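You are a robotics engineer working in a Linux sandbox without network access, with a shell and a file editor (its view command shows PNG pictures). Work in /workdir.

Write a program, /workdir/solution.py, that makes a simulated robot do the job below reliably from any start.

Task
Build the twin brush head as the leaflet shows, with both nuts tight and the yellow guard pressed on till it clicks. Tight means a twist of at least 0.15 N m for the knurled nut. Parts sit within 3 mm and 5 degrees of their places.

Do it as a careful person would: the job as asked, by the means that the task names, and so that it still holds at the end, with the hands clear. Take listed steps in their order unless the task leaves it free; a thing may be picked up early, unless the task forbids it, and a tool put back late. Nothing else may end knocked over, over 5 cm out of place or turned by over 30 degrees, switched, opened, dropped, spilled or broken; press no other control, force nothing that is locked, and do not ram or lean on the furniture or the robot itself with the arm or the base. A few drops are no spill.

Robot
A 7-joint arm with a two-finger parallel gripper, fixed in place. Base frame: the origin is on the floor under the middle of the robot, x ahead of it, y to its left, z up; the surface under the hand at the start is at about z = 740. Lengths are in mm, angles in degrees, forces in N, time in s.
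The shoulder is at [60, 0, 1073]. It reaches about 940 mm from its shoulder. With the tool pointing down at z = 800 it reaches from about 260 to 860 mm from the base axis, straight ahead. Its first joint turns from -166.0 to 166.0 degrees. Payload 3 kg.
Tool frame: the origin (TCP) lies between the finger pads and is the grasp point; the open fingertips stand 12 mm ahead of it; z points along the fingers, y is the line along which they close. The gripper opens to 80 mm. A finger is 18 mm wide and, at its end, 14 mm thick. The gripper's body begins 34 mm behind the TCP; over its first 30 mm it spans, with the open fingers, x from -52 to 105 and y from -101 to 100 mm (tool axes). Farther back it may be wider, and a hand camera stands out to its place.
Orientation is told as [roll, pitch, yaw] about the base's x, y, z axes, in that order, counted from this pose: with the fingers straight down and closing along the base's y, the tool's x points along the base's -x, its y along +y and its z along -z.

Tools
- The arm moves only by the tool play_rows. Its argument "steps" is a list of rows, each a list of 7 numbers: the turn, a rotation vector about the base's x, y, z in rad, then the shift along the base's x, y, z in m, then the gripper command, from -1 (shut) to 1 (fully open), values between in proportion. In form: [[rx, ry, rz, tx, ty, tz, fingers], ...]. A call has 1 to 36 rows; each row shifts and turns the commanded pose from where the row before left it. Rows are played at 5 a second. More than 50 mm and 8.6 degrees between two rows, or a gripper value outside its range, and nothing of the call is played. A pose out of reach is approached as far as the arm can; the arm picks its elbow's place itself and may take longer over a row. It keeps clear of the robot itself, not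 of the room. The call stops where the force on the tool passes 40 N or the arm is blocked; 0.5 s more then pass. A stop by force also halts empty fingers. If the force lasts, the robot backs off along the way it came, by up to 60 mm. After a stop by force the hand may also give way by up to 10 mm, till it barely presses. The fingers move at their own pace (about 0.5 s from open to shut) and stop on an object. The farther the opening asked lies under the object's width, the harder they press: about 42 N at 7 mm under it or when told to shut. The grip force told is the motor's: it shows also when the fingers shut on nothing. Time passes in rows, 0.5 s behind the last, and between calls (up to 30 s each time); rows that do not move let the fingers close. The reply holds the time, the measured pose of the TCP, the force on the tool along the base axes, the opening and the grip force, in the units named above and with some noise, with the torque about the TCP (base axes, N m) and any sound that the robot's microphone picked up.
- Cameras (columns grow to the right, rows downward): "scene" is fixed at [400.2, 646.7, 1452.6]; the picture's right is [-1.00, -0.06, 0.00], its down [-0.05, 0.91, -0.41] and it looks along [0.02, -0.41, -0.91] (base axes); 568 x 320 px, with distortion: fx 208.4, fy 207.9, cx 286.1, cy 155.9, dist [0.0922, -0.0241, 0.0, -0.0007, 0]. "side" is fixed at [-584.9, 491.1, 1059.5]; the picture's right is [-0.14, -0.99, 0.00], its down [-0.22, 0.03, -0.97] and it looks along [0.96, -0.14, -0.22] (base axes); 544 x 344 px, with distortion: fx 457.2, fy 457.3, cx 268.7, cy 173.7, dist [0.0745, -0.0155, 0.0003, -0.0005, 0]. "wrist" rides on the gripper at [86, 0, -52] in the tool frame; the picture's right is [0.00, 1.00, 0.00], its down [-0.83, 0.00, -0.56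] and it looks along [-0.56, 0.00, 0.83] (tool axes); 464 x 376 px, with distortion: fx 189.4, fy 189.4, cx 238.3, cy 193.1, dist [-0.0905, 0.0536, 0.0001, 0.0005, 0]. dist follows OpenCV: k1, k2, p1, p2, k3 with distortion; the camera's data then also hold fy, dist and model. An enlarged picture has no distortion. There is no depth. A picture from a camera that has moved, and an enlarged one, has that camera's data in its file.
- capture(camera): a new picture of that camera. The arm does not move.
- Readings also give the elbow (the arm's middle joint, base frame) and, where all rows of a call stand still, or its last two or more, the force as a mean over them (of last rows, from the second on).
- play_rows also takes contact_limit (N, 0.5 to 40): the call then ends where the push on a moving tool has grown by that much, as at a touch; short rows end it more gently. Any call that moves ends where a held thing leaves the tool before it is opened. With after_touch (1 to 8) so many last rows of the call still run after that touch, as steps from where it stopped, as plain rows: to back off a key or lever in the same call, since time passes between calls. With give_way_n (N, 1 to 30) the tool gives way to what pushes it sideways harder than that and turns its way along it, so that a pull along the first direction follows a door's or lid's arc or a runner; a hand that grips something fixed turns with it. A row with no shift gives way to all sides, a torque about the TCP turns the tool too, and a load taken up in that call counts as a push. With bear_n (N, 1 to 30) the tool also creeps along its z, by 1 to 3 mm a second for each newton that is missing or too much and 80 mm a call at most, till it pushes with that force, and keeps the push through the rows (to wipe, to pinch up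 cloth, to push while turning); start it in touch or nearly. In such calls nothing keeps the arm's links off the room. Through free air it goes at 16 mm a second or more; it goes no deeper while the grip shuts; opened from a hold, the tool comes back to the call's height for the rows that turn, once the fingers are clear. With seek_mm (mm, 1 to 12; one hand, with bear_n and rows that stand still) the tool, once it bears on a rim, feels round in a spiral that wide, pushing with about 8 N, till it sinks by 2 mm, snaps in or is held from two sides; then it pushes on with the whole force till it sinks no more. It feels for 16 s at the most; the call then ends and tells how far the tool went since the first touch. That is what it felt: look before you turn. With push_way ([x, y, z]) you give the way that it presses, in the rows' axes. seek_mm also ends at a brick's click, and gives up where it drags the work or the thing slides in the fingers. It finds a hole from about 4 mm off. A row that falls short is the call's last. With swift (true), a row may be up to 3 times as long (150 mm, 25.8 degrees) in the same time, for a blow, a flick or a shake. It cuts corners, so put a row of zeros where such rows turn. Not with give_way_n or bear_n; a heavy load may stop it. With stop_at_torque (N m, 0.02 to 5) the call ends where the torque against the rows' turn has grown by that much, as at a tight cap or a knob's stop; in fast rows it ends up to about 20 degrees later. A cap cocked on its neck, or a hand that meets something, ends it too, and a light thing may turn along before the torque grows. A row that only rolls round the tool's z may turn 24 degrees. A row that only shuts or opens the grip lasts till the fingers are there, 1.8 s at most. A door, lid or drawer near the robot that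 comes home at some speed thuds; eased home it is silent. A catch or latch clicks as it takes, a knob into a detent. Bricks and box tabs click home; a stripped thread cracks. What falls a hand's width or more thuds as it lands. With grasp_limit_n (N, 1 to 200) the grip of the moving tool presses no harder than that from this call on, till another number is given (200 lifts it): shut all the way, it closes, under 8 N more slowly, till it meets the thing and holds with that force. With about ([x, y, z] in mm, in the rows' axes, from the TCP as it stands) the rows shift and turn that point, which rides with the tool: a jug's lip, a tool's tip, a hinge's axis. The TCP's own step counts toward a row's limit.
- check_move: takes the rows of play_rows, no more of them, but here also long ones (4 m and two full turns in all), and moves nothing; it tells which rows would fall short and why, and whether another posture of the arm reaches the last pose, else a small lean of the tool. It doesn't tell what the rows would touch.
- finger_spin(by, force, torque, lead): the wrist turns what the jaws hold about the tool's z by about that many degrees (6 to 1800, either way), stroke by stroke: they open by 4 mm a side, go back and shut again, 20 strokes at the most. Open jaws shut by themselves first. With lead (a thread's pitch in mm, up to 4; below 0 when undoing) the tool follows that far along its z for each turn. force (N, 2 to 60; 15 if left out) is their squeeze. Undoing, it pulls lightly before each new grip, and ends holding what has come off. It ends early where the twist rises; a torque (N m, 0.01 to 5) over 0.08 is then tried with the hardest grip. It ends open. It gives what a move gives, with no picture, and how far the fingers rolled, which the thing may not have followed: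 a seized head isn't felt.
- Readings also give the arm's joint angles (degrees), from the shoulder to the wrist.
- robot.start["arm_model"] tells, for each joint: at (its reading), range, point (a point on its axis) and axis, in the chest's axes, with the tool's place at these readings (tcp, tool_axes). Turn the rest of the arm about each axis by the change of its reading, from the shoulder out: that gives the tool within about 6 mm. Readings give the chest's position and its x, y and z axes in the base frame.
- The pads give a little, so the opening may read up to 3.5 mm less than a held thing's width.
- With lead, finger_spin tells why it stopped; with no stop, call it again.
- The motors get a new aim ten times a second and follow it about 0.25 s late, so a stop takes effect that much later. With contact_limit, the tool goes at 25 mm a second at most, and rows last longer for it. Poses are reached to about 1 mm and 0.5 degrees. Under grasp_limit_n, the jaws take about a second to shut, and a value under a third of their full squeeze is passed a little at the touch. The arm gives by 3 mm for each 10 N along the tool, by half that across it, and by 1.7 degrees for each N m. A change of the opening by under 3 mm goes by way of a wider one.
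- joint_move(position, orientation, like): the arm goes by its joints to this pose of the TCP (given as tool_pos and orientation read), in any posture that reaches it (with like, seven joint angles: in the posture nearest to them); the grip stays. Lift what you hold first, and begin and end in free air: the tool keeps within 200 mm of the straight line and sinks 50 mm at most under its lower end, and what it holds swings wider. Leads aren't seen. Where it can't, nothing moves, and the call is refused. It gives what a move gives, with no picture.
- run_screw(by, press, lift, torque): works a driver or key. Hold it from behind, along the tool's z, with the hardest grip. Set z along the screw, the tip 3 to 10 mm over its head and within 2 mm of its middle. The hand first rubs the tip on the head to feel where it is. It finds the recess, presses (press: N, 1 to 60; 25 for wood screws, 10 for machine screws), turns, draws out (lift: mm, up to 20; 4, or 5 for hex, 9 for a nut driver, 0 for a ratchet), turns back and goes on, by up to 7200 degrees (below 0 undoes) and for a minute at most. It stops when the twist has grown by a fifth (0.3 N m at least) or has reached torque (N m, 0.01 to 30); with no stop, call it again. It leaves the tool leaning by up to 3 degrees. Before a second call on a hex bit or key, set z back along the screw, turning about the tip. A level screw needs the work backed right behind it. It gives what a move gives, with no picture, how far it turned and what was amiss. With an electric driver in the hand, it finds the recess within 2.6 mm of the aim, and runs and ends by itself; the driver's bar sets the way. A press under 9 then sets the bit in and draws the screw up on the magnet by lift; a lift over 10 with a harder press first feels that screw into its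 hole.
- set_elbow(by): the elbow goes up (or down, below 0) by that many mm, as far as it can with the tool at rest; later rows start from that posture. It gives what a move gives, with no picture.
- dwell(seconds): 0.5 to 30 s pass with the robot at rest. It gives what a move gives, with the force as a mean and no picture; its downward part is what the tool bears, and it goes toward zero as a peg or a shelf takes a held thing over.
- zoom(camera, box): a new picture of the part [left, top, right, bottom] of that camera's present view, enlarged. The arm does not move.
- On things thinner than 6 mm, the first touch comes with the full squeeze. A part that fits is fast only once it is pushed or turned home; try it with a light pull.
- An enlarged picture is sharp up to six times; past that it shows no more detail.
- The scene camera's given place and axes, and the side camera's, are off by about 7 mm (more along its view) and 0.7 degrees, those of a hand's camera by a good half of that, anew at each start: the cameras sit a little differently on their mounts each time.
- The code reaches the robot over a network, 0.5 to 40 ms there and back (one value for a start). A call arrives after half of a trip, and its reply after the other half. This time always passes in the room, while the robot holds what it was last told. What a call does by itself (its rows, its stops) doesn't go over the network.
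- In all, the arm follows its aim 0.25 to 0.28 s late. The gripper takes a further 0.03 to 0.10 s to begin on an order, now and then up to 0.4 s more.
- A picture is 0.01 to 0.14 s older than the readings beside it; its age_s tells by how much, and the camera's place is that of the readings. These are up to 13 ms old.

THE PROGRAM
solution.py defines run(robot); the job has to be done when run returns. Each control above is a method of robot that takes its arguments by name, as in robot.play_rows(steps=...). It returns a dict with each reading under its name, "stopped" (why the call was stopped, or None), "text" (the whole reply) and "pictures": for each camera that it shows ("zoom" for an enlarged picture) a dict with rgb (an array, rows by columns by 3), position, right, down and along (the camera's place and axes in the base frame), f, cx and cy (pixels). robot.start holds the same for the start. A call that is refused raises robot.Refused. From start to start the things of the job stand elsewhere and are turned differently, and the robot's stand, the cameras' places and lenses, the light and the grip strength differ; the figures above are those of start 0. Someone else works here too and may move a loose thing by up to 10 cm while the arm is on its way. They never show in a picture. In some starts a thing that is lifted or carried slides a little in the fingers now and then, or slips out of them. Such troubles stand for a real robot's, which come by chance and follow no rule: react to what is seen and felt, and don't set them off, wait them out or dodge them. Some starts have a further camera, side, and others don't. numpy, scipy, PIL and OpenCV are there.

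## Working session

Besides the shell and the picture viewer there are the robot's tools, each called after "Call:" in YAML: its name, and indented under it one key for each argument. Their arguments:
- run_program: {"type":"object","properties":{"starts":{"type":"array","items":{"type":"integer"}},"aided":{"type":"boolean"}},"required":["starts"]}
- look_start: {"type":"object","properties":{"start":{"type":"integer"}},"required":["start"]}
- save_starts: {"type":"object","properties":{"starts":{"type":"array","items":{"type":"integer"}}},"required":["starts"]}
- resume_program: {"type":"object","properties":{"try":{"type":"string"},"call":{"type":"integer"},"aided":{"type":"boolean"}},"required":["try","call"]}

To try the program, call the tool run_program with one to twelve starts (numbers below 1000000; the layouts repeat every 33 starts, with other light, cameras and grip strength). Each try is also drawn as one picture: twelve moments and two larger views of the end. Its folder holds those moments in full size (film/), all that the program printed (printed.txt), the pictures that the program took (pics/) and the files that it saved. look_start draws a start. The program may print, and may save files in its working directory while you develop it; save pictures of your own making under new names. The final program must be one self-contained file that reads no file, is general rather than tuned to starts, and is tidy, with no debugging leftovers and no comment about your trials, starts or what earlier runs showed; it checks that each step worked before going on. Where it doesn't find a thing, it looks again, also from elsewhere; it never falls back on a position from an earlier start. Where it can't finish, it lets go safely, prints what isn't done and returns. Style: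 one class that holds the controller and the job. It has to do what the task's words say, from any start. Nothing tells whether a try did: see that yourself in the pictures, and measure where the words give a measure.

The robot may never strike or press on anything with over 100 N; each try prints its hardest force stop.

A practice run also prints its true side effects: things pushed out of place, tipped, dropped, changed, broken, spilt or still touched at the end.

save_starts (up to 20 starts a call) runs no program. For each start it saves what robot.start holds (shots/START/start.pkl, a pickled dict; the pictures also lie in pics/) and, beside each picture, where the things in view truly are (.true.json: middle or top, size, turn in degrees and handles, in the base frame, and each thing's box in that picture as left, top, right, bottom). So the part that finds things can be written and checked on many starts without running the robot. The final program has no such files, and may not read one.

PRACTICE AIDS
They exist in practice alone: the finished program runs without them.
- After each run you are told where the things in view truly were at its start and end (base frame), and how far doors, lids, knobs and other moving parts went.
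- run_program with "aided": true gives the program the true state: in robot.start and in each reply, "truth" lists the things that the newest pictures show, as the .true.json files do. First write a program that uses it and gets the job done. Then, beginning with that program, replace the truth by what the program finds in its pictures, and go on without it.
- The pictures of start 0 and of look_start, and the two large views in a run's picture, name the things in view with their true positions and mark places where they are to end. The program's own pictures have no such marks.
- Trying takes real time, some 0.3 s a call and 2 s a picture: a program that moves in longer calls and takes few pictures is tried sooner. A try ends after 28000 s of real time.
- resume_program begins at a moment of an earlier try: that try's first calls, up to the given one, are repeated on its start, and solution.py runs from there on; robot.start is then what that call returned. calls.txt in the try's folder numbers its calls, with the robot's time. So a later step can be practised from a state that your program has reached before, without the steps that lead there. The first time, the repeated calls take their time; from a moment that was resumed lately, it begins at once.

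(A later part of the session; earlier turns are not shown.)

Call:
run_program:
  starts: [21,33,34,36,37,39,40,41,43,44,47,49]

```text
start 21: the program ran to its end; ended at 1001 s after 449 calls; force stops 0; side effects: none; picture: runs/030_start21/film.png
truly, at the start (base frame, mm): steel wire wheel middle [44.0, 517.0, 747.0], turned -128.0 degrees; spacer collar middle [364.0, 287.0, 747.0], turned 90.0 degrees; steel wire wheel middle [145.0, 372.0, 747.0], turned -94.0 degrees; spacer collar middle [492.0, 435.0, 747.0], turned -160.0 degrees; brass wire wheel middle [182.0, 574.0, 747.0], turned -136.0 degrees; spacer collar middle [458.0, 240.0, 747.0], turned 10.0 degrees; brass wire wheel middle [120.0, 642.0, 747.0], turned -36.0 degrees; spacer collar middle [462.0, 553.0, 747.0], turned -175.0 degrees; red nylon wheel middle [239.0, 329.0, 747.0], turned -162.0 degrees; spacer collar middle [430.0, 496.0, 747.0], turned 170.0 degrees; red nylon wheel middle [238.0, 658.0, 747.0], turned -113.0 degrees; spacer collar middle [477.0, 333.0, 747.0], turned 173.0 degrees; guide roller middle [389.0, 238.0, 760.0], turned 67.0 degrees; guide roller middle [621.0, 180.0, 760.0], turned -124.0 degrees; knurled nut middle [533.0, 104.0, 750.0], turned -163.0 degrees; knurled nut middle [562.0, 146.0, 750.0], turned -116.0 degrees
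truly, at the end (base frame, mm): steel wire wheel middle [364.0, 421.0, 804.0], turned -105.0 degrees; spacer collar middle [364.0, 421.0, 818.0], turned 135.0 degrees; steel wire wheel middle [330.0, 455.0, 790.0], turned -105.0 degrees; spacer collar middle [329.0, 455.0, 804.0], turned 135.0 degrees; brass wire wheel middle [329.0, 455.0, 818.0], turned -103.0 degrees; spacer collar middle [329.0, 455.0, 860.0], turned 15.0 degrees; brass wire wheel middle [364.0, 421.0, 832.0], turned -45.0 degrees; spacer collar middle [329.0, 455.0, 832.0], turned -45.0 degrees; red nylon wheel middle [329.0, 455.0, 846.0], turned -105.0 degrees; spacer collar middle [364.0, 421.0, 790.0], turned 76.0 degrees; red nylon wheel middle [364.0, 420.0, 860.0], turned -105.0 degrees; spacer collar middle [364.0, 421.0, 846.0], turned -45.0 degrees; guide roller middle [298.0, 413.0, 800.0], turned 33.0 degrees; guide roller middle [322.0, 389.0, 800.0], turned -81.0 degrees; knurled nut middle [364.0, 421.0, 878.0], turned -85.0 degrees; knurled nut middle [329.0, 456.0, 878.0], turned -27.0 degrees
done 17 real 1316 setdown:gua@922 ex:gua@956 heard:snap@993

start 33: the program ran to its end; ended at 1003 s after 472 calls; force stops 0; side effects: none; picture: runs/030_start33/film.png
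truly, at the start (base frame, mm): steel wire wheel middle [23.0, 580.0, 747.0], turned -136.0 degrees; spacer collar middle [429.0, 182.0, 747.0], turned -4.0 degrees; steel wire wheel middle [224.0, 395.0, 747.0], turned 24.0 degrees; spacer collar middle [348.0, 198.0, 747.0], turned -101.0 degrees; brass wire wheel middle [115.0, 681.0, 747.0], turned -138.0 degrees; spacer collar middle [438.0, 250.0, 747.0], turned -146.0 degrees; brass wire wheel middle [185.0, 632.0, 747.0], turned -20.0 degrees; spacer collar middle [343.0, 293.0, 747.0], turned -55.0 degrees; red nylon wheel middle [248.0, 730.0, 747.0], turned -158.0 degrees; spacer collar middle [345.0, 641.0, 747.0], turned -31.0 degrees; red nylon wheel middle [87.0, 519.0, 747.0], turned -81.0 degrees; spacer collar middle [488.0, 527.0, 747.0], turned -72.0 degrees; guide roller middle [539.0, 152.0, 760.0], turned -11.0 degrees; guide roller middle [295.0, 268.0, 760.0], turned -34.0 degrees; knurled nut middle [648.0, 341.0, 750.0], turned 88.0 degrees; knurled nut middle [215.0, 500.0, 750.0], turned 135.0 degrees
truly, at the end (base frame, mm): steel wire wheel middle [364.0, 492.0, 804.0], turned -105.0 degrees; spacer collar middle [329.0, 526.0, 860.0], turned 75.0 degrees; steel wire wheel middle [330.0, 526.0, 790.0], turned 75.0 degrees; spacer collar middle [364.0, 492.0, 846.0], turned -45.0 degrees; brass wire wheel middle [364.0, 492.0, 832.0], turned -165.0 degrees; spacer collar middle [329.0, 526.0, 832.0], turned -105.0 degrees; brass wire wheel middle [329.0, 526.0, 818.0], turned 15.0 degrees; spacer collar middle [364.0, 492.0, 818.0], turned -106.0 degrees; red nylon wheel middle [329.0, 527.0, 846.0], turned -165.0 degrees; spacer collar middle [364.0, 492.0, 790.0], turned -106.0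 degrees; red nylon wheel middle [364.0, 491.0, 860.0], turned -45.0 degrees; guide roller middle [322.0, 460.0, 800.0], turned -43.0 degrees; guide roller middle [297.0, 485.0, 800.0], turned -82.0 degrees; knurled nut middle [364.0, 492.0, 878.0], turned 113.0 degrees; knurled nut middle [329.0, 526.0, 878.0], turned -107.0 degrees; yellow guard middle [371.0, 533.0, 828.0], turned -45.0 degrees
done 17 real 1368 STOP: the held thing left the tool;@288 nograsp:bra@289 survey@322 ex:bra@352 slid:bra@372 heard:snap@995

start 34: the program ran to its end; ended at 1480 s after 688 calls; force stops 0; side effects: none; picture: runs/030_start34/film.png
truly, at the start (base frame, mm): steel wire wheel middle [285.0, 608.0, 747.0], turned -125.0 degrees; spacer collar middle [433.0, 270.0, 747.0], turned 170.0 degrees; steel wire wheel middle [133.0, 617.0, 747.0], turned -97.0 degrees; spacer collar middle [559.0, 524.0, 747.0], turned -17.0 degrees; brass wire wheel middle [221.0, 459.0, 747.0], turned 122.0 degrees; spacer collar middle [460.0, 152.0, 747.0], turned 120.0 degrees; brass wire wheel middle [278.0, 777.0, 747.0], turned -168.0 degrees; spacer collar middle [525.0, 329.0, 747.0], turned -76.0 degrees; red nylon wheel middle [110.0, 487.0, 747.0], turned 132.0 degrees; spacer collar middle [544.0, 66.0, 747.0], turned -33.0 degrees; red nylon wheel middle [227.0, 676.0, 747.0], turned 72.0 degrees; spacer collar middle [805.0, 437.0, 747.0], turned -112.0 degrees; guide roller middle [562.0, 236.0, 760.0], turned 111.0 degrees; guide roller middle [535.0, 272.0, 760.0], turned 55.0 degrees; knurled nut middle [505.0, 112.0, 750.0], turned -73.0 degrees; knurled nut middle [337.0, 314.0, 750.0], turned 19.0 degrees
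truly, at the end (base frame, mm): steel wire wheel middle [400.0, 456.0, 790.0], turned -105.0 degrees; spacer collar middle [435.0, 421.0, 818.0], turned -105.0 degrees; steel wire wheel middle [434.0, 421.0, 804.0], turned -105.0 degrees; spacer collar middle [400.0, 456.0, 804.0], turned 14.0 degrees; brass wire wheel middle [400.0, 456.0, 818.0], turned 135.0 degrees; spacer collar middle [434.0, 421.0, 846.0], turned 135.0 degrees; brass wire wheel middle [435.0, 421.0, 832.0], turned -105.0 degrees; spacer collar middle [434.0, 421.0, 790.0], turned -45.0 degrees; red nylon wheel middle [435.0, 421.0, 860.0], turned 135.0 degrees; spacer collar middle [400.0, 456.0, 860.0], turned 135.0 degrees; red nylon wheel middle [400.0, 455.0, 846.0], turned 72.0 degrees; spacer collar middle [400.0, 455.0, 832.0], turned -45.0 degrees; guide roller middle [392.0, 389.0, 800.0], turned -129.0 degrees; guide roller middle [368.0, 414.0, 800.0], turned 131.0 degrees; knurled nut middle [434.0, 421.0, 878.0], turned -4.0 degrees; knurled nut middle [400.0, 456.0, 878.0], turned 81.0 degrees
done 17 real 1722 rescue:col@64 STOP: the held thing left the tool;@101 survey@140 ex:col@164 noplan@164 rescue:gua@164 setdown:gua@181 ex:gua@209 rescue:col@209 setdown:col@237 ex:col@274 STOP: the held thing left the tool;@293 nograsp:ste@295 survey@333 ex:ste@361 rescue:bra@554 setdown:bra@571 ex:bra@604 STOP: the held thing left the tool;@981 heard:thud@981 survey@1019 ex:nut@1052 rescue:nut@1052 setdown:nut@1075 ex:nut@1111 rescue:nut@1111 setdown:nut@1135 ex:nut@1168 heard:snap@1476

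start 36: the program ran to its end; ended at 1436 s after 719 calls; force stops 0; side effects: none; picture: runs/030_start36/film.png
truly, at the start (base frame, mm): steel wire wheel middle [179.0, 551.0, 747.0], turned 159.0 degrees; spacer collar middle [363.0, 283.0, 747.0], turned -7.0 degrees; steel wire wheel middle [73.0, 477.0, 747.0], turned 102.0 degrees; spacer collar middle [317.0, 318.0, 747.0], turned 132.0 degrees; brass wire wheel middle [212.0, 404.0, 747.0], turned 125.0 degrees; spacer collar middle [744.0, 432.0, 747.0], turned 140.0 degrees; brass wire wheel middle [86.0, 631.0, 747.0], turned -58.0 degrees; spacer collar middle [373.0, 331.0, 747.0], turned 57.0 degrees; red nylon wheel middle [99.0, 349.0, 747.0], turned -118.0 degrees; spacer collar middle [424.0, 309.0, 747.0], turned 116.0 degrees; red nylon wheel middle [341.0, 658.0, 747.0], turned -163.0 degrees; spacer collar middle [478.0, 623.0, 747.0], turned -125.0 degrees; guide roller middle [427.0, 599.0, 760.0], turned -119.0 degrees; guide roller middle [553.0, 599.0, 760.0], turned 71.0 degrees; knurled nut middle [633.0, 658.0, 750.0], turned 168.0 degrees; knurled nut middle [438.0, 359.0, 750.0], turned -44.0 degrees
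truly, at the end (base frame, mm): steel wire wheel middle [361.0, 505.0, 790.0], turned -120.0 degrees; spacer collar middle [410.0, 505.0, 846.0], turned 60.0 degrees; steel wire wheel middle [410.0, 505.0, 804.0], turned 180.0 degrees; spacer collar middle [410.0, 505.0, 818.0], turned -120.0 degrees; brass wire wheel middle [361.0, 505.0, 818.0], turned -180.0 degrees; spacer collar middle [361.0, 505.0, 860.0], turned -119.0 degrees; brass wire wheel middle [410.0, 505.0, 832.0], turned 0.0 degrees; spacer collar middle [360.0, 505.0, 804.0], turned 120.0 degrees; red nylon wheel middle [410.0, 505.0, 860.0], turned -60.0 degrees; spacer collar middle [361.0, 505.0, 832.0], turned -120.0 degrees; red nylon wheel middle [361.0, 505.0, 846.0], turned -120.0 degrees; spacer collar middle [410.0, 505.0, 790.0], turned -120.0 degrees; guide roller middle [427.0, 599.0, 760.0], turned -119.0 degrees; guide roller middle [553.0, 599.0, 760.0], turned 71.0 degrees; knurled nut middle [633.0, 658.0, 750.0], turned 168.0 degrees; knurled nut middle [361.0, 505.0, 878.0], turned 47.0 degrees
Stopped: the right nut could not be fitted. Not done: the right nut, the left roller, the right roller, the guard.
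done 13 real 1670 ex:-@94 rescue:col@94 setdown:col@117 ex:col@153 STOP: the held thing left the tool;@399 nograsp:red@401 survey@435 ex:red@465 ex:rol@492 ex:-@517 survey@888 ex:-@916 survey@957 ex:rol@984 ex:-@1009 ex:-@1031 ex:-@1055 survey@1098 ex:-@1126 survey@1167 ex:-@1195 ex:-@1221 ex:-@1244 ex:-@1268 ex:-@1293 survey@1334 ex:-@1362 survey@1403 ex:-@1431

start 37: the program ran to its end; ended at 1258 s after 575 calls; force stops 0; side effects: none; picture: runs/030_start37/film.png
truly, at the start (base frame, mm): steel wire wheel middle [327.0, 591.0, 747.0], turned -19.0 degrees; spacer collar middle [490.0, 78.0, 747.0], turned -127.0 degrees; steel wire wheel middle [354.0, 472.0, 747.0], turned 179.0 degrees; spacer collar middle [535.0, 145.0, 747.0], turned 138.0 degrees; brass wire wheel middle [443.0, 584.0, 747.0], turned -74.0 degrees; spacer collar middle [405.0, -1.0, 747.0], turned -134.0 degrees; brass wire wheel middle [634.0, 627.0, 747.0], turned -151.0 degrees; spacer collar middle [311.0, -21.0, 747.0], turned 115.0 degrees; red nylon wheel middle [630.0, 528.0, 747.0], turned 174.0 degrees; spacer collar middle [401.0, 365.0, 747.0], turned -49.0 degrees; red nylon wheel middle [623.0, 437.0, 747.0], turned 86.0 degrees; spacer collar middle [601.0, -2.0, 747.0], turned 129.0 degrees; guide roller middle [305.0, 202.0, 760.0], turned 53.0 degrees; guide roller middle [376.0, 76.0, 760.0], turned 58.0 degrees; knurled nut middle [424.0, 201.0, 750.0], turned -96.0 degrees; knurled nut middle [741.0, -78.0, 750.0], turned 106.0 degrees
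truly, at the end (base frame, mm): steel wire wheel middle [505.0, 291.0, 804.0], turned -30.0 degrees; spacer collar middle [505.0, 339.0, 832.0], turned -90.0 degrees; steel wire wheel middle [505.0, 340.0, 790.0], turned 150.0 degrees; spacer collar middle [505.0, 340.0, 804.0], turned -91.0 degrees; brass wire wheel middle [505.0, 291.0, 832.0], turned -90.0 degrees; spacer collar middle [505.0, 339.0, 860.0], turned -90.0 degrees; brass wire wheel middle [505.0, 340.0, 818.0], turned -90.0 degrees; spacer collar middle [505.0, 291.0, 818.0], turned 90.0 degrees; red nylon wheel middle [505.0, 290.0, 860.0], turned -150.0 degrees; spacer collar middle [505.0, 291.0, 790.0], turned 30.0 degrees; red nylon wheel middle [505.0, 339.0, 846.0], turned 90.0 degrees; spacer collar middle [505.0, 290.0, 846.0], turned 90.0 degrees; guide roller middle [453.0, 332.0, 800.0], turned -6.0 degrees; guide roller middle [453.0, 298.0, 800.0], turned 1.0 degrees; knurled nut middle [505.0, 340.0, 878.0], turned -69.0 degrees; knurled nut middle [505.0, 291.0, 878.0], turned 158.0 degrees
done 17 real 1571 ex:-@94 ex:bra@109 rescue:bra@109 setdown:bra@129 ex:bra@167 rescue:col@167 setdown:col@190 ex:col@225 nograsp:col@414 survey@455 ex:col@487 setdown:gua@1178 ex:gua@1208 heard:snap@1252

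start 39: the program ran to its end; ended at 990 s after 446 calls; force stops 0; side effects: none; picture: runs/030_start39/film.png
truly, at the start (base frame, mm): steel wire wheel middle [370.0, -171.0, 747.0], turned -45.0 degrees; spacer collar middle [460.0, -497.0, 747.0], turned -92.0 degrees; steel wire wheel middle [772.0, -234.0, 747.0], turned -53.0 degrees; spacer collar middle [341.0, -551.0, 747.0], turned 125.0 degrees; brass wire wheel middle [596.0, -239.0, 747.0], turned -52.0 degrees; spacer collar middle [206.0, -286.0, 747.0], turned -171.0 degrees; brass wire wheel middle [487.0, -23.0, 747.0], turned -121.0 degrees; spacer collar middle [168.0, -449.0, 747.0], turned -157.0 degrees; red nylon wheel middle [664.0, -130.0, 747.0], turned -31.0 degrees; spacer collar middle [524.0, -396.0, 747.0], turned 44.0 degrees; red nylon wheel middle [297.0, -400.0, 747.0], turned -80.0 degrees; spacer collar middle [117.0, -484.0, 747.0], turned -178.0 degrees; guide roller middle [251.0, -494.0, 760.0], turned -24.0 degrees; guide roller middle [218.0, -521.0, 760.0], turned 130.0 degrees; knurled nut middle [322.0, -296.0, 750.0], turned 125.0 degrees; knurled nut middle [217.0, -349.0, 750.0], turned 52.0 degrees
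truly, at the end (base frame, mm): steel wire wheel middle [456.0, -329.0, 790.0], turned -15.0 degrees; spacer collar middle [455.0, -329.0, 804.0], turned -136.0 degrees; steel wire wheel middle [421.0, -364.0, 804.0], turned -15.0 degrees; spacer collar middle [421.0, -364.0, 818.0], turned -135.0 degrees; brass wire wheel middle [455.0, -329.0, 818.0], turned -15.0 degrees; spacer collar middle [456.0, -329.0, 832.0], turned -75.0 degrees; brass wire wheel middle [421.0, -364.0, 832.0], turned -135.0 degrees; spacer collar middle [420.0, -364.0, 846.0], turned -75.0 degrees; red nylon wheel middle [421.0, -364.0, 860.0], turned -15.0 degrees; spacer collar middle [421.0, -364.0, 790.0], turned -74.0 degrees; red nylon wheel middle [455.0, -330.0, 846.0], turned -15.0 degrees; spacer collar middle [455.0, -330.0, 860.0], turned -75.0 degrees; guide roller middle [413.0, -298.0, 800.0], turned -115.0 degrees; guide roller middle [390.0, -322.0, 800.0], turned 113.0 degrees; knurled nut middle [456.0, -329.0, 878.0], turned -172.0 degrees; knurled nut middle [421.0, -364.0, 878.0], turned 119.0 degrees
done 17 real 1366 rescue:gua@64 setdown:gua@92 ex:gua@121 heard:snap@984

start 40: the program ran to its end; ended at 1006 s after 474 calls; force stops 0; side effects: none; picture: runs/030_start40/film.png
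truly, at the start (base frame, mm): steel wire wheel middle [600.0, -9.0, 747.0], turned 51.0 degrees; spacer collar middle [629.0, -413.0, 747.0], turned 82.0 degrees; steel wire wheel middle [582.0, -121.0, 747.0], turned 48.0 degrees; spacer collar middle [320.0, -414.0, 747.0], turned 101.0 degrees; brass wire wheel middle [697.0, -51.0, 747.0], turned -116.0 degrees; spacer collar middle [465.0, -549.0, 747.0], turned 166.0 degrees; brass wire wheel middle [813.0, -204.0, 747.0], turned 133.0 degrees; spacer collar middle [182.0, -433.0, 747.0], turned 55.0 degrees; red nylon wheel middle [478.0, -189.0, 747.0], turned -110.0 degrees; spacer collar middle [499.0, -488.0, 747.0], turned -91.0 degrees; red nylon wheel middle [668.0, -267.0, 747.0], turned 37.0 degrees; spacer collar middle [284.0, -331.0, 747.0], turned -18.0 degrees; guide roller middle [313.0, -510.0, 760.0], turned -69.0 degrees; guide roller middle [343.0, -314.0, 760.0], turned 120.0 degrees; knurled nut middle [233.0, -584.0, 750.0], turned 3.0 degrees; knurled nut middle [385.0, -440.0, 750.0], turned -35.0 degrees
truly, at the end (base frame, mm): steel wire wheel middle [492.0, -364.0, 804.0], turned 45.0 degrees; spacer collar middle [492.0, -364.0, 790.0], turned -135.0 degrees; steel wire wheel middle [526.0, -329.0, 790.0], turned 45.0 degrees; spacer collar middle [492.0, -364.0, 818.0], turned 105.0 degrees; brass wire wheel middle [492.0, -364.0, 832.0], turned -135.0 degrees; spacer collar middle [526.0, -329.0, 832.0], turned -135.0 degrees; brass wire wheel middle [526.0, -329.0, 818.0], turned 165.0 degrees; spacer collar middle [526.0, -330.0, 860.0], turned 105.0 degrees; red nylon wheel middle [526.0, -330.0, 846.0], turned -15.0 degrees; spacer collar middle [526.0, -329.0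, 804.0], turned -75.0 degrees; red nylon wheel middle [491.0, -364.0, 860.0], turned 106.0 degrees; spacer collar middle [491.0, -364.0, 846.0], turned 45.0 degrees; guide roller middle [460.0, -322.0, 800.0], turned -96.0 degrees; guide roller middle [484.0, -298.0, 800.0], turned 79.0 degrees; knurled nut middle [492.0, -364.0, 878.0], turned 126.0 degrees; knurled nut middle [526.0, -329.0, 878.0], turned -1.0 degrees
done 17 real 1449 slid:gua@899 slid:gua@905 slid:gua@926 setdown:gua@935 ex:gua@965 heard:snap@999

start 41: the program ran to its end; ended at 1199 s after 552 calls; force stops 0; side effects: none; picture: runs/030_start41/film.png
truly, at the start (base frame, mm): steel wire wheel middle [272.0, 821.0, 747.0], turned 91.0 degrees; spacer collar middle [184.0, 498.0, 747.0], turned 89.0 degrees; steel wire wheel middle [350.0, 346.0, 747.0], turned -61.0 degrees; spacer collar middle [588.0, 347.0, 747.0], turned 14.0 degrees; brass wire wheel middle [94.0, 700.0, 747.0], turned -138.0 degrees; spacer collar middle [626.0, 453.0, 747.0], turned -81.0 degrees; brass wire wheel middle [180.0, 621.0, 747.0], turned -132.0 degrees; spacer collar middle [538.0, 206.0, 747.0], turned -124.0 degrees; red nylon wheel middle [129.0, 814.0, 747.0], turned 136.0 degrees; spacer collar middle [500.0, 453.0, 747.0], turned -141.0 degrees; red nylon wheel middle [378.0, 716.0, 747.0], turned -100.0 degrees; spacer collar middle [318.0, 441.0, 747.0], turned 40.0 degrees; guide roller middle [467.0, 390.0, 760.0], turned 141.0 degrees; guide roller middle [551.0, 441.0, 760.0], turned -92.0 degrees; knurled nut middle [412.0, 214.0, 750.0], turned 39.0 degrees; knurled nut middle [507.0, 308.0, 750.0], turned -154.0 degrees
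truly, at the end (base frame, mm): steel wire wheel middle [364.0, 562.0, 804.0], turned -44.0 degrees; spacer collar middle [364.0, 562.0, 790.0], turned 136.0 degrees; steel wire wheel middle [329.0, 597.0, 790.0], turned 15.0 degrees; spacer collar middle [364.0, 562.0, 846.0], turned 75.0 degrees; brass wire wheel middle [364.0, 562.0, 832.0], turned -104.0 degrees; spacer collar middle [329.0, 597.0, 832.0], turned -106.0 degrees; brass wire wheel middle [329.0, 597.0, 818.0], turned -105.0 degrees; spacer collar middle [329.0, 597.0, 860.0], turned -45.0 degrees; red nylon wheel middle [364.0, 562.0, 860.0], turned 75.0 degrees; spacer collar middle [364.0, 562.0, 818.0], turned -43.0 degrees; red nylon wheel middle [329.0, 597.0, 846.0], turned -165.0 degrees; spacer collar middle [329.0, 597.0, 804.0], turned 75.0 degrees; guide roller middle [298.0, 555.0, 800.0], turned 98.0 degrees; guide roller middle [322.0, 531.0, 800.0], turned -132.0 degrees; knurled nut middle [364.0, 562.0, 878.0], turned 99.0 degrees; knurled nut middle [329.0, 597.0, 878.0], turned -99.0 degrees
done 17 real 1518 ex:-@93 ex:red@108 rescue:red@108 setdown:red@127 ex:red@159 rescue:ste@159 setdown:ste@178 ex:ste@214 nograsp:col@254 survey@289 ex:col@317 setdown:gua@1125 ex:gua@1155 heard:snap@1190

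start 43: the program ran to its end; ended at 2270 s after 1070 calls; force stops 1, the hardest at 42 N; side effects: none; picture: runs/030_start43/film.png
truly, at the start (base frame, mm): steel wire wheel middle [637.0, 109.0, 747.0], turned 156.0 degrees; spacer collar middle [326.0, -516.0, 747.0], turned 110.0 degrees; steel wire wheel middle [524.0, 101.0, 747.0], turned -68.0 degrees; spacer collar middle [402.0, -273.0, 747.0], turned 149.0 degrees; brass wire wheel middle [354.0, 66.0, 747.0], turned 6.0 degrees; spacer collar middle [457.0, -73.0, 747.0], turned -88.0 degrees; brass wire wheel middle [452.0, 201.0, 747.0], turned -76.0 degrees; spacer collar middle [314.0, -13.0, 747.0], turned -5.0 degrees; red nylon wheel middle [467.0, 5.0, 747.0], turned -180.0 degrees; spacer collar middle [648.0, -438.0, 747.0], turned -159.0 degrees; red nylon wheel middle [610.0, -23.0, 747.0], turned -26.0 degrees; spacer collar middle [620.0, -174.0, 747.0], turned -147.0 degrees; guide roller middle [601.0, -251.0, 760.0], turned 62.0 degrees; guide roller middle [585.0, -561.0, 760.0], turned 117.0 degrees; knurled nut middle [326.0, -453.0, 750.0], turned 150.0 degrees; knurled nut middle [480.0, -505.0, 750.0], turned 161.0 degrees
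truly, at the end (base frame, mm): steel wire wheel middle [499.0, -213.0, 804.0], turned -153.0 degrees; spacer collar middle [499.0, -213.0, 846.0], turned -94.0 degrees; steel wire wheel middle [502.0, -164.0, 790.0], turned -34.0 degrees; spacer collar middle [499.0, -213.0, 818.0], turned -94.0 degrees; brass wire wheel middle [502.0, -164.0, 818.0], turned 26.0 degrees; brass wire wheel middle [499.0, -213.0, 832.0], turned -34.0 degrees; spacer collar middle [502.0, -164.0, 860.0], turned 26.0 degrees; red nylon wheel middle [499.0, -213.0, 860.0], turned -155.0 degrees; spacer collar middle [502.0, -164.0, 832.0], turned -94.0 degrees; red nylon wheel middle [502.0, -164.0, 846.0], turned 26.0 degrees; spacer collar middle [499.0, -213.0, 790.0], turned 146.0 degrees; guide roller middle [601.0, -251.0, 760.0], turned 62.0 degrees; guide roller middle [585.0, -561.0, 760.0], turned 117.0 degrees; knurled nut middle [468.0, -331.0, 752.0], turned -138.0 degrees; knurled nut middle [502.0, -164.0, 878.0], turned -98.0 degrees; yellow guard middle [451.0, -370.0, 788.0], turned -147.0 degrees
Stopped: the right nut could not be fitted. Not done: the right nut, the left roller, the right roller, the guard.
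done 13 real 2480 ex:-@92 rescue:col@92 setdown:col@114 ex:col@150 STOP: the held thing left the tool;@747 survey@786 ex:nut@814 rescue:nut@814 STOP: the force on the tool passed @832 setdown:nut@833 ex:nut@864 ex:-@890 unseated@1016 unseated@1019 survey@1059 ex:-@1088 ex:nut@1110 rescue:nut@1110 survey@1187 ex:nut@1219 rescue:nut@1219 survey@1298 ex:-@1326 ex:nut@1345 rescue:nut@1345 survey@1424 ex:nut@1452 rescue:nut@1452 survey@1529 ex:nut@1556 rescue:nut@1556 setdown:nut@1580 ex:nut@1612 rescue:nut@1612 setdown:nut@1637 ex:nut@1670 ex:-@1699 ex:-@1718 unseated@1838 unseated@1841 survey@1879 ex:-@1906 ex:-@1925 survey@1970 ex:-@2000 ex:-@2019 ex:-@2048 survey@2097 ex:-@2125 ex:-@2144 survey@2187 ex:-@2218

start 44: the program ran to its end; ended at 1446 s after 688 calls; force stops 0; side effects: none; picture: runs/030_start44/film.png
truly, at the start (base frame, mm): steel wire wheel middle [766.0, 404.0, 747.0], turned -20.0 degrees; spacer collar middle [664.0, 340.0, 747.0], turned -108.0 degrees; steel wire wheel middle [509.0, 296.0, 747.0], turned -105.0 degrees; spacer collar middle [443.0, -170.0, 747.0], turned 12.0 degrees; brass wire wheel middle [615.0, 423.0, 747.0], turned -164.0 degrees; spacer collar middle [616.0, -128.0, 747.0], turned -156.0 degrees; brass wire wheel middle [787.0, 254.0, 747.0], turned 58.0 degrees; spacer collar middle [634.0, -186.0, 747.0], turned -65.0 degrees; red nylon wheel middle [616.0, 506.0, 747.0], turned -96.0 degrees; spacer collar middle [609.0, 283.0, 747.0], turned -29.0 degrees; red nylon wheel middle [488.0, 398.0, 747.0], turned -138.0 degrees; spacer collar middle [657.0, 29.0, 747.0], turned 116.0 degrees; guide roller middle [819.0, 126.0, 760.0], turned -5.0 degrees; guide roller middle [459.0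, -58.0, 760.0], turned 37.0 degrees; knurled nut middle [553.0, -127.0, 750.0], turned -11.0 degrees; knurled nut middle [538.0, 65.0, 750.0], turned 156.0 degrees
truly, at the end (base frame, mm): steel wire wheel middle [655.0, 141.0, 804.0], turned 30.0 degrees; steel wire wheel middle [655.0, 190.0, 790.0], turned -90.0 degrees; spacer collar middle [655.0, 189.0, 860.0], turned 90.0 degrees; brass wire wheel middle [655.0, 140.0, 832.0], turned -150.0 degrees; spacer collar middle [655.0, 189.0, 832.0], turned -150.0 degrees; brass wire wheel middle [655.0, 190.0, 818.0], turned 90.0 degrees; spacer collar middle [655.0, 140.0, 846.0], turned -30.0 degrees; red nylon wheel middle [655.0, 140.0, 860.0], turned -90.0 degrees; spacer collar middle [655.0, 140.0, 790.0], turned 149.0 degrees; red nylon wheel middle [655.0, 189.0, 846.0], turned -149.0 degrees; spacer collar middle [655.0, 190.0, 804.0], turned 150.0 degrees; guide roller middle [603.0, 182.0, 800.0], turned -37.0 degrees; guide roller middle [603.0, 148.0, 800.0], turned 0.0 degrees; knurled nut middle [655.0, 141.0, 878.0], turned 16.0 degrees; knurled nut middle [655.0, 190.0, 878.0], turned -167.0 degrees; yellow guard middle [689.0, 165.0, 828.0], turned -90.0 degrees
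done 17 real 1731 rescue:ste@70 setdown:ste@105 ex:ste@139 heard:thud@156 nograsp:ste@157 survey@192 ex:ste@220 STOP: the held thing left the tool;@384 heard:thud@384 unseated@388 unseated@391 survey@428 ex:col@457 nograsp:nut@872 survey@908 ex:nut@935 nograsp:gua@1211 survey@1246 ex:gua@1274 rescue:gua@1274 setdown:gua@1301 ex:gua@1336 rescue:gua@1336 setdown:gua@1362 ex:gua@1402 heard:snap@1437

start 47: the program ran to its end; ended at 1043 s after 468 calls; force stops 0; side effects: none; picture: runs/030_start47/film.png
truly, at the start (base frame, mm): steel wire wheel middle [195.0, 791.0, 747.0], turned 79.0 degrees; spacer collar middle [276.0, 325.0, 747.0], turned -119.0 degrees; steel wire wheel middle [255.0, 416.0, 747.0], turned 158.0 degrees; spacer collar middle [481.0, 99.0, 747.0], turned 170.0 degrees; brass wire wheel middle [21.0, 734.0, 747.0], turned -32.0 degrees; spacer collar middle [300.0, 258.0, 747.0], turned -19.0 degrees; brass wire wheel middle [41.0, 628.0, 747.0], turned 175.0 degrees; spacer collar middle [455.0, 184.0, 747.0], turned 64.0 degrees; red nylon wheel middle [157.0, 592.0, 747.0], turned 134.0 degrees; spacer collar middle [154.0, 466.0, 747.0], turned 142.0 degrees; red nylon wheel middle [351.0, 677.0, 747.0], turned 48.0 degrees; spacer collar middle [668.0, 375.0, 747.0], turned 149.0 degrees; guide roller middle [553.0, 333.0, 760.0], turned -69.0 degrees; guide roller middle [184.0, 375.0, 760.0], turned -160.0 degrees; knurled nut middle [591.0, 439.0, 750.0], turned 155.0 degrees; knurled nut middle [372.0, 317.0, 750.0], turned -89.0 degrees
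truly, at the end (base frame, mm): steel wire wheel middle [328.0, 527.0, 804.0], turned 135.0 degrees; spacer collar middle [294.0, 561.0, 804.0], turned -105.0 degrees; steel wire wheel middle [294.0, 562.0, 790.0], turned -165.0 degrees; spacer collar middle [294.0, 562.0, 860.0], turned -105.0 degrees; brass wire wheel middle [329.0, 527.0, 832.0], turned -45.0 degrees; spacer collar middle [328.0, 527.0, 818.0], turned 16.0 degrees; brass wire wheel middle [294.0, 562.0, 818.0], turned -165.0 degrees; spacer collar middle [294.0, 562.0, 832.0], turned 135.0 degrees; red nylon wheel middle [328.0, 527.0, 860.0], turned -105.0 degrees; spacer collar middle [328.0, 527.0, 790.0], turned -164.0 degrees; red nylon wheel middle [294.0, 561.0, 846.0], turned -45.0 degrees; guide roller middle [286.0, 496.0, 800.0], turned -64.0 degrees; guide roller middle [262.0, 519.0, 800.0], turned 134.0 degrees; knurled nut middle [328.0, 527.0, 878.0], turned -155.0 degrees; knurled nut middle [294.0, 562.0, 878.0], turned -30.0 degrees; yellow guard middle [336.0, 569.0, 828.0], turned -45.0 degrees
done 17 real 1409 nograsp:red@322 survey@363 ex:red@392 heard:snap@1037

start 49: the program ran to its end; ended at 882 s after 413 calls; force stops 0; side effects: none; picture: runs/030_start49/film.png
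truly, at the start (base frame, mm): steel wire wheel middle [615.0, -96.0, 747.0], turned 34.0 degrees; spacer collar middle [399.0, -416.0, 747.0], turned 175.0 degrees; steel wire wheel middle [437.0, -270.0, 747.0], turned 178.0 degrees; spacer collar middle [508.0, -617.0, 747.0], turned -4.0 degrees; brass wire wheel middle [825.0, -54.0, 747.0], turned 43.0 degrees; spacer collar middle [342.0, -406.0, 747.0], turned 130.0 degrees; brass wire wheel middle [837.0, -197.0, 747.0], turned -65.0 degrees; spacer collar middle [753.0, -369.0, 747.0], turned -102.0 degrees; red nylon wheel middle [744.0, -143.0, 747.0], turned 57.0 degrees; spacer collar middle [528.0, -81.0, 747.0], turned -108.0 degrees; red nylon wheel middle [524.0, -221.0, 747.0], turned -157.0 degrees; spacer collar middle [442.0, -463.0, 747.0], turned -116.0 degrees; guide roller middle [415.0, -604.0, 760.0], turned -66.0 degrees; guide roller middle [295.0, -493.0, 760.0], turned -155.0 degrees; knurled nut middle [317.0, -338.0, 750.0], turned 80.0 degrees; knurled nut middle [510.0, -395.0, 750.0], turned 41.0 degrees
truly, at the end (base frame, mm): steel wire wheel middle [598.0, -329.0, 804.0], turned 45.0 degrees; spacer collar middle [598.0, -329.0, 818.0], turned -135.0 degrees; steel wire wheel middle [632.0, -294.0, 790.0], turned -135.0 degrees; spacer collar middle [632.0, -294.0, 860.0], turned -15.0 degrees; brass wire wheel middle [598.0, -329.0, 832.0], turned 45.0 degrees; spacer collar middle [597.0, -329.0, 846.0], turned -135.0 degrees; brass wire wheel middle [632.0, -294.0, 818.0], turned -15.0 degrees; spacer collar middle [598.0, -329.0, 790.0], turned -75.0 degrees; red nylon wheel middle [597.0, -329.0, 860.0], turned 45.0 degrees; spacer collar middle [632.0, -294.0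, 832.0], turned -75.0 degrees; red nylon wheel middle [632.0, -294.0, 846.0], turned -75.0 degrees; spacer collar middle [632.0, -294.0, 804.0], turned -75.0 degrees; guide roller middle [590.0, -262.0, 800.0], turned 178.0 degrees; guide roller middle [566.0, -287.0, 800.0], turned 179.0 degrees; knurled nut middle [598.0, -329.0, 878.0], turned 133.0 degrees; knurled nut middle [632.0, -294.0, 878.0], turned 68.0 degrees
done 17 real 1240 heard:snap@876
```

```bash
cd /workdir; grep -E "^(cal|survey|examine|  plan_|inspect)" runs/030_start36/dev.txt | cut -c1-260 | head -24; echo; grep -n -A32 "== the left nut" runs/030_start43/dev.txt | cut -c1-230
```

```text
cal [385.2, 505.3, 0.0] 740.62 [-4.7, -0.2, -3.1, -0.5, 0.1, 0.0] 0.78
survey#8 gu1.00 st0.99 st0.99 br0.86 br0.85 re0.94 re0.78 ro0.97 nu0.97 nu0.95 co1.00 co0.98 co0.97 co0.96 co0.93 co0.92 missing ['roller'] spots ['[0.0, 0.0]'] 1
examine#23 [0.0, 0.0] r 601 ['rol0.40'] cpu 1.6 -> None
  plan_rescue collar ('[357.3, -75.2, 14.0]', 'dir', [0.1, 0.02, -0.99], 'line', [-0.21, 0.98, 0.0], 24.0)
  plan_set_down ('[300.0, -183.1]', 'r', 703, 'z', '14.38', 'turn', 0, 'pitch', -6) gap 22.9
examine#27 [300.0, -183.1] r 703 ['rol0.00', 'col1.23'] cpu 2.4 -> ('collar', '[302.3, -182.4, 6.8]', 'up', [-0.01, -0.0, 1.0])
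survey#65 gu1.00 co1.00 ro0.97 nu0.97 re0.92 co0.75 missing ['red wheel', 'roller', 'nut'] spots ['[-41.9, 151.0]', '[170.6, 100.6]', '[0.0, 0.0]'] 3
examine#80 [-41.9, 151.0] r 715 ['red1.10', 'rol0.54', 'nut0.66'] cpu 7.6 -> ('red wheel', '[-41.9, 152.8, 7.0]', 'up', [-0.04, -0.03, 1.0])
examine#84 [170.6, 100.6] r 783 ['rol1.13', 'nut0.80'] cpu 6.0 -> ('roller', '[168.1, 94.1, 20.3]', 'up', [-0.0, 0.0, 1.0])
examine#88 [0.0, 0.0] r 601 ['nut0.44'] cpu 4.2 -> None
survey#113 gu0.99 ro0.96 ro0.95 missing ['nut'] spots ['[0.0, 0.0]'] 1
examine#128 [0.0, 0.0] r 601 ['nut0.39'] cpu 2.0 -> None
survey#132 gu0.99 ro0.97 missing ['roller', 'nut'] spots ['[170.0, 109.0]', '[0.0, 0.0]', '[-535.5, 31.6]', '[-526.0, 83.1]'] 4
examine#147 [170.0, 109.0] r 789 ['rol1.13', 'nut0.80'] cpu 6.0 -> ('roller', '[168.0, 94.4, 20.0]', 'up', [0.0, -0.01, 1.0])
examine#151 [0.0, 0.0] r 601 ['nut0.43'] cpu 4.9 -> None
examine#155 [-535.5, 31.6] r 577 ['nut0.43'] cpu 4.6 -> None
examine#159 [-526.0, 83.1] r 622 ['nut0.40'] cpu 4.6 -> None
survey#163 gu0.99 ro0.96 ro0.95 missing ['nut'] spots ['[0.0, 0.0]'] 1
examine#178 [0.0, 0.0] r 601 ['nut0.43'] cpu 4.7 -> None
survey#182 gu1.00 ro0.97 ro0.96 missing ['nut'] spots ['[0.0, 0.0]', '[-531.3, 32.5]', '[-530.5, 138.3]', '[-486.0, 103.1]', '[-517.9, 167.1]'] 5
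examine#197 [0.0, 0.0] r 601 ['nut0.42'] cpu 4.5 -> None
examine#201 [-531.3, 32.5] r 576 ['nut0.43'] cpu 4.4 -> None
examine#205 [-530.5, 138.3] r 675 ['nut0.43'] cpu 4.4 -> None
examine#209 [-486.0, 103.1] r 629 ['nut0.40'] cpu 1.9 -> None

103:== the left nut
104-grasp nut [480.9, -505.0, 0.0] r 657 turn 35 along 0.0 t 520.1
105-  fit#83 nut bench q0.81/1.00 d [-0.2, 0.8, 0.0] rot [0.0, -0.1, 0.0] gap 39.9
106-  fit#84 nut hand q0.69/1.00 d [0.1, -0.6, -0.2] rot [0.1, -0.6, -0.0] gap 23.1
107-   stop t 537.9 kit [-24.7, -0.5, 154.8] o [-0.2, 0.3, 90.3] F [0.1, 0.5, -0.5] gap 23.1 26.2 STOP r 5: F changed by as much as was asked; th
108-  tighten t 537.9 kit [-24.7, -0.5, 154.8] o [-0.2, 0.3, 90.3] F [0.1, 0.5, -0.5] gap 23.1 26.2 STOP r 5: F changed by as much as was asked; th
109-   spin 850.0 None z 150.98 J [-17.0, 5.2, -2.7, 142.6, -1.3, 32.1, 22.0]
110-   resists False
111-   spin 850.0 None z 143.28 J [-11.4, 6.2, -8.2, 143.3, 0.2, 29.6, 7.0]
112-   resists False
113-   spin 423.0 it turns too hard, or the strokes slip, at about 0.28 N m z 144.68 J [-14.7, 6.0, -5.1, 143.0, 1.8, 30.6, -49.4]
114-   stop t 714.8 kit [-25.1, 0.4, 145.8] o [0.0, 0.2, 27.0] F [0.4, 0.0, -0.2] gap 23.5 26.1 STOP r 2: the torque grew by the amount asked; the commanded pose
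115-   resists True
116-   True None [-13.4, 6.2, -6.1, 142.4, 1.1, 31.6, -35.2] None
117-  release t 716.9 kit [-24.9, 0.7, 145.9] o [0.0, 0.1, 14.8] F [0.9, 0.2, 0.6] gap 36.4 0.1 
118-   foot 126.27 elbow J3 -6.1
119-  fit#85 nut seat q0.65/1.00 d [-1.0, -0.3, 0.1] rot [0.0, 0.1, 0.0] gap 32.5
120-== the right nut
121-grasp nut [326.9, -453.0, 0.0] r 526 turn 55 along 0.0 t 727.4
122-  fit#87 nut bench q0.83/1.00 d [0.3, 0.6, 0.0] rot [-0.0, -0.0, -0.0] gap 40.3
123-  fit#88 nut hand q0.69/1.00 d [-0.1, -0.6, -0.5] rot [0.1, -0.8, -0.0] gap 23.6
124-   stop t 747.3 kit [26.6, 0.7, 173.8] o [-0.4, 1.0, 90.1] F [0.1, -0.5, 1.0] gap 0.0 17.6 STOP r 4: the held thing left the tool; the commanded pose is now
125-## STOP: the held thing left the tool;
126-  release t 747.3 kit [26.6, 0.7, 173.8] o [-0.4, 1.0, 90.1] F [0.1, -0.5, 1.0] gap 0.0 17.6 STOP r 4: the held thing left the tool; the commanded pose is now
127-   foot 153.66 elbow J3 -4.4
128-## survey
129-survey#89 gu0.95 ro0.98 missing ['roller', 'nut'] spots ['[0.0, 0.0]'] 1
130-examine#104 [0.0, 0.0] r 483 ['rol0.54', 'nut0.77'] cpu 6.4 -> ('nut', '[24.5, -0.3, 145.1]', 'up', [-0.0, 0.01, 1.0])
131-## ex:nut
132-  plan_rescue nut ('[24.5, -0.3, 147.1]', 'dir', [-0.0, -0.0, -1.0], 'line', [-0.77, -0.64, 0.0], 24.0)
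133-## rescue:nut
134-   stop t 832.1 kit [28.6, -4.2, 159.5] o [-0.5, 0.7, 39.5] F [-0.8, -19.7, 1.1] gap 23.9 25.9 STOP r 2: F passed its limit at 42 N (the readi
135-## STOP: the force on the tool passed 
```

```bash
cd /workdir; cat tmp/off.py; cat tmp/ex.py | head -50
```

```text
import sys,pickle,re,glob,json
sys.path.insert(0,'tmp')
from geo import tile
import numpy as np, cv2
def load(path='solution.py'):
    ns={}; exec(compile(open(path).read(),path,'exec'),ns); return ns
def source():
    ns={}; exec(compile(''.join(open(f).read() for f in sorted(glob.glob('src/[a-y]_*.py'))),'src','exec'),ns); return ns
class Fake:
    def __init__(s,n): s.start=pickle.load(open(f'shots/{n}/start.pkl','rb'))
def builder(ns,run,n=0):
    L=pickle.load(open(f'{run}/log.pkl','rb'))
    b=ns['BrushHeadBuilder'](Fake(n)); b.kit=L[-1]['kit']; b.cast=L[-1]['cast']; b.mount_error=L[-1]['err']; b.bench_z=L[-1]['bench_z']
    return b,L
def truth(n):
    T={}
    for f in glob.glob(f'shots/{n}/pics/*.true.json'):
        for t in json.load(open(f))['things']: T[tuple(t['centre'])]=t
    return list(T.values())
def u8(x): return np.clip(np.nan_to_num(x),0,255).astype(np.uint8)
import sys,time; sys.path.insert(0,'tmp')
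from off import *
ns=source(); NS=ns['SimpleNamespace']; np.set_printoptions(suppress=True,precision=2,linewidth=200)
def case(run,i,cache={}):
    if run not in cache: cache.clear(); cache[run]=builder(ns,run)
    b,L=cache[run]; l=L[i]
    for k,v in l['state'].items(): setattr(b,k,v)
    V=[b.view_of(x['pic']) for x in L[i:i+l['views']]]
    return b,V,l['spot']
def crop(b,v,c,half=28,size=240,P=None):
    u=b.project(v,c); s=half*v.focal[0]/np.linalg.norm(v.place-c); k=size/2/s
    M=np.array([[k,0,size/2-k*u[0]],[0,k,size/2-k*u[1]]]); im=u8((cv2.warpAffine(v.rgb,M,(size,size),flags=cv2.INTER_CUBIC).clip(0)/255)**.8*255).copy()
    if P is not None:
        for p in b.project(v,P): cv2.circle(im,tuple(np.rint(M@[*p,1]).astype(int)),1,(255,0,255),-1)
    return im
```

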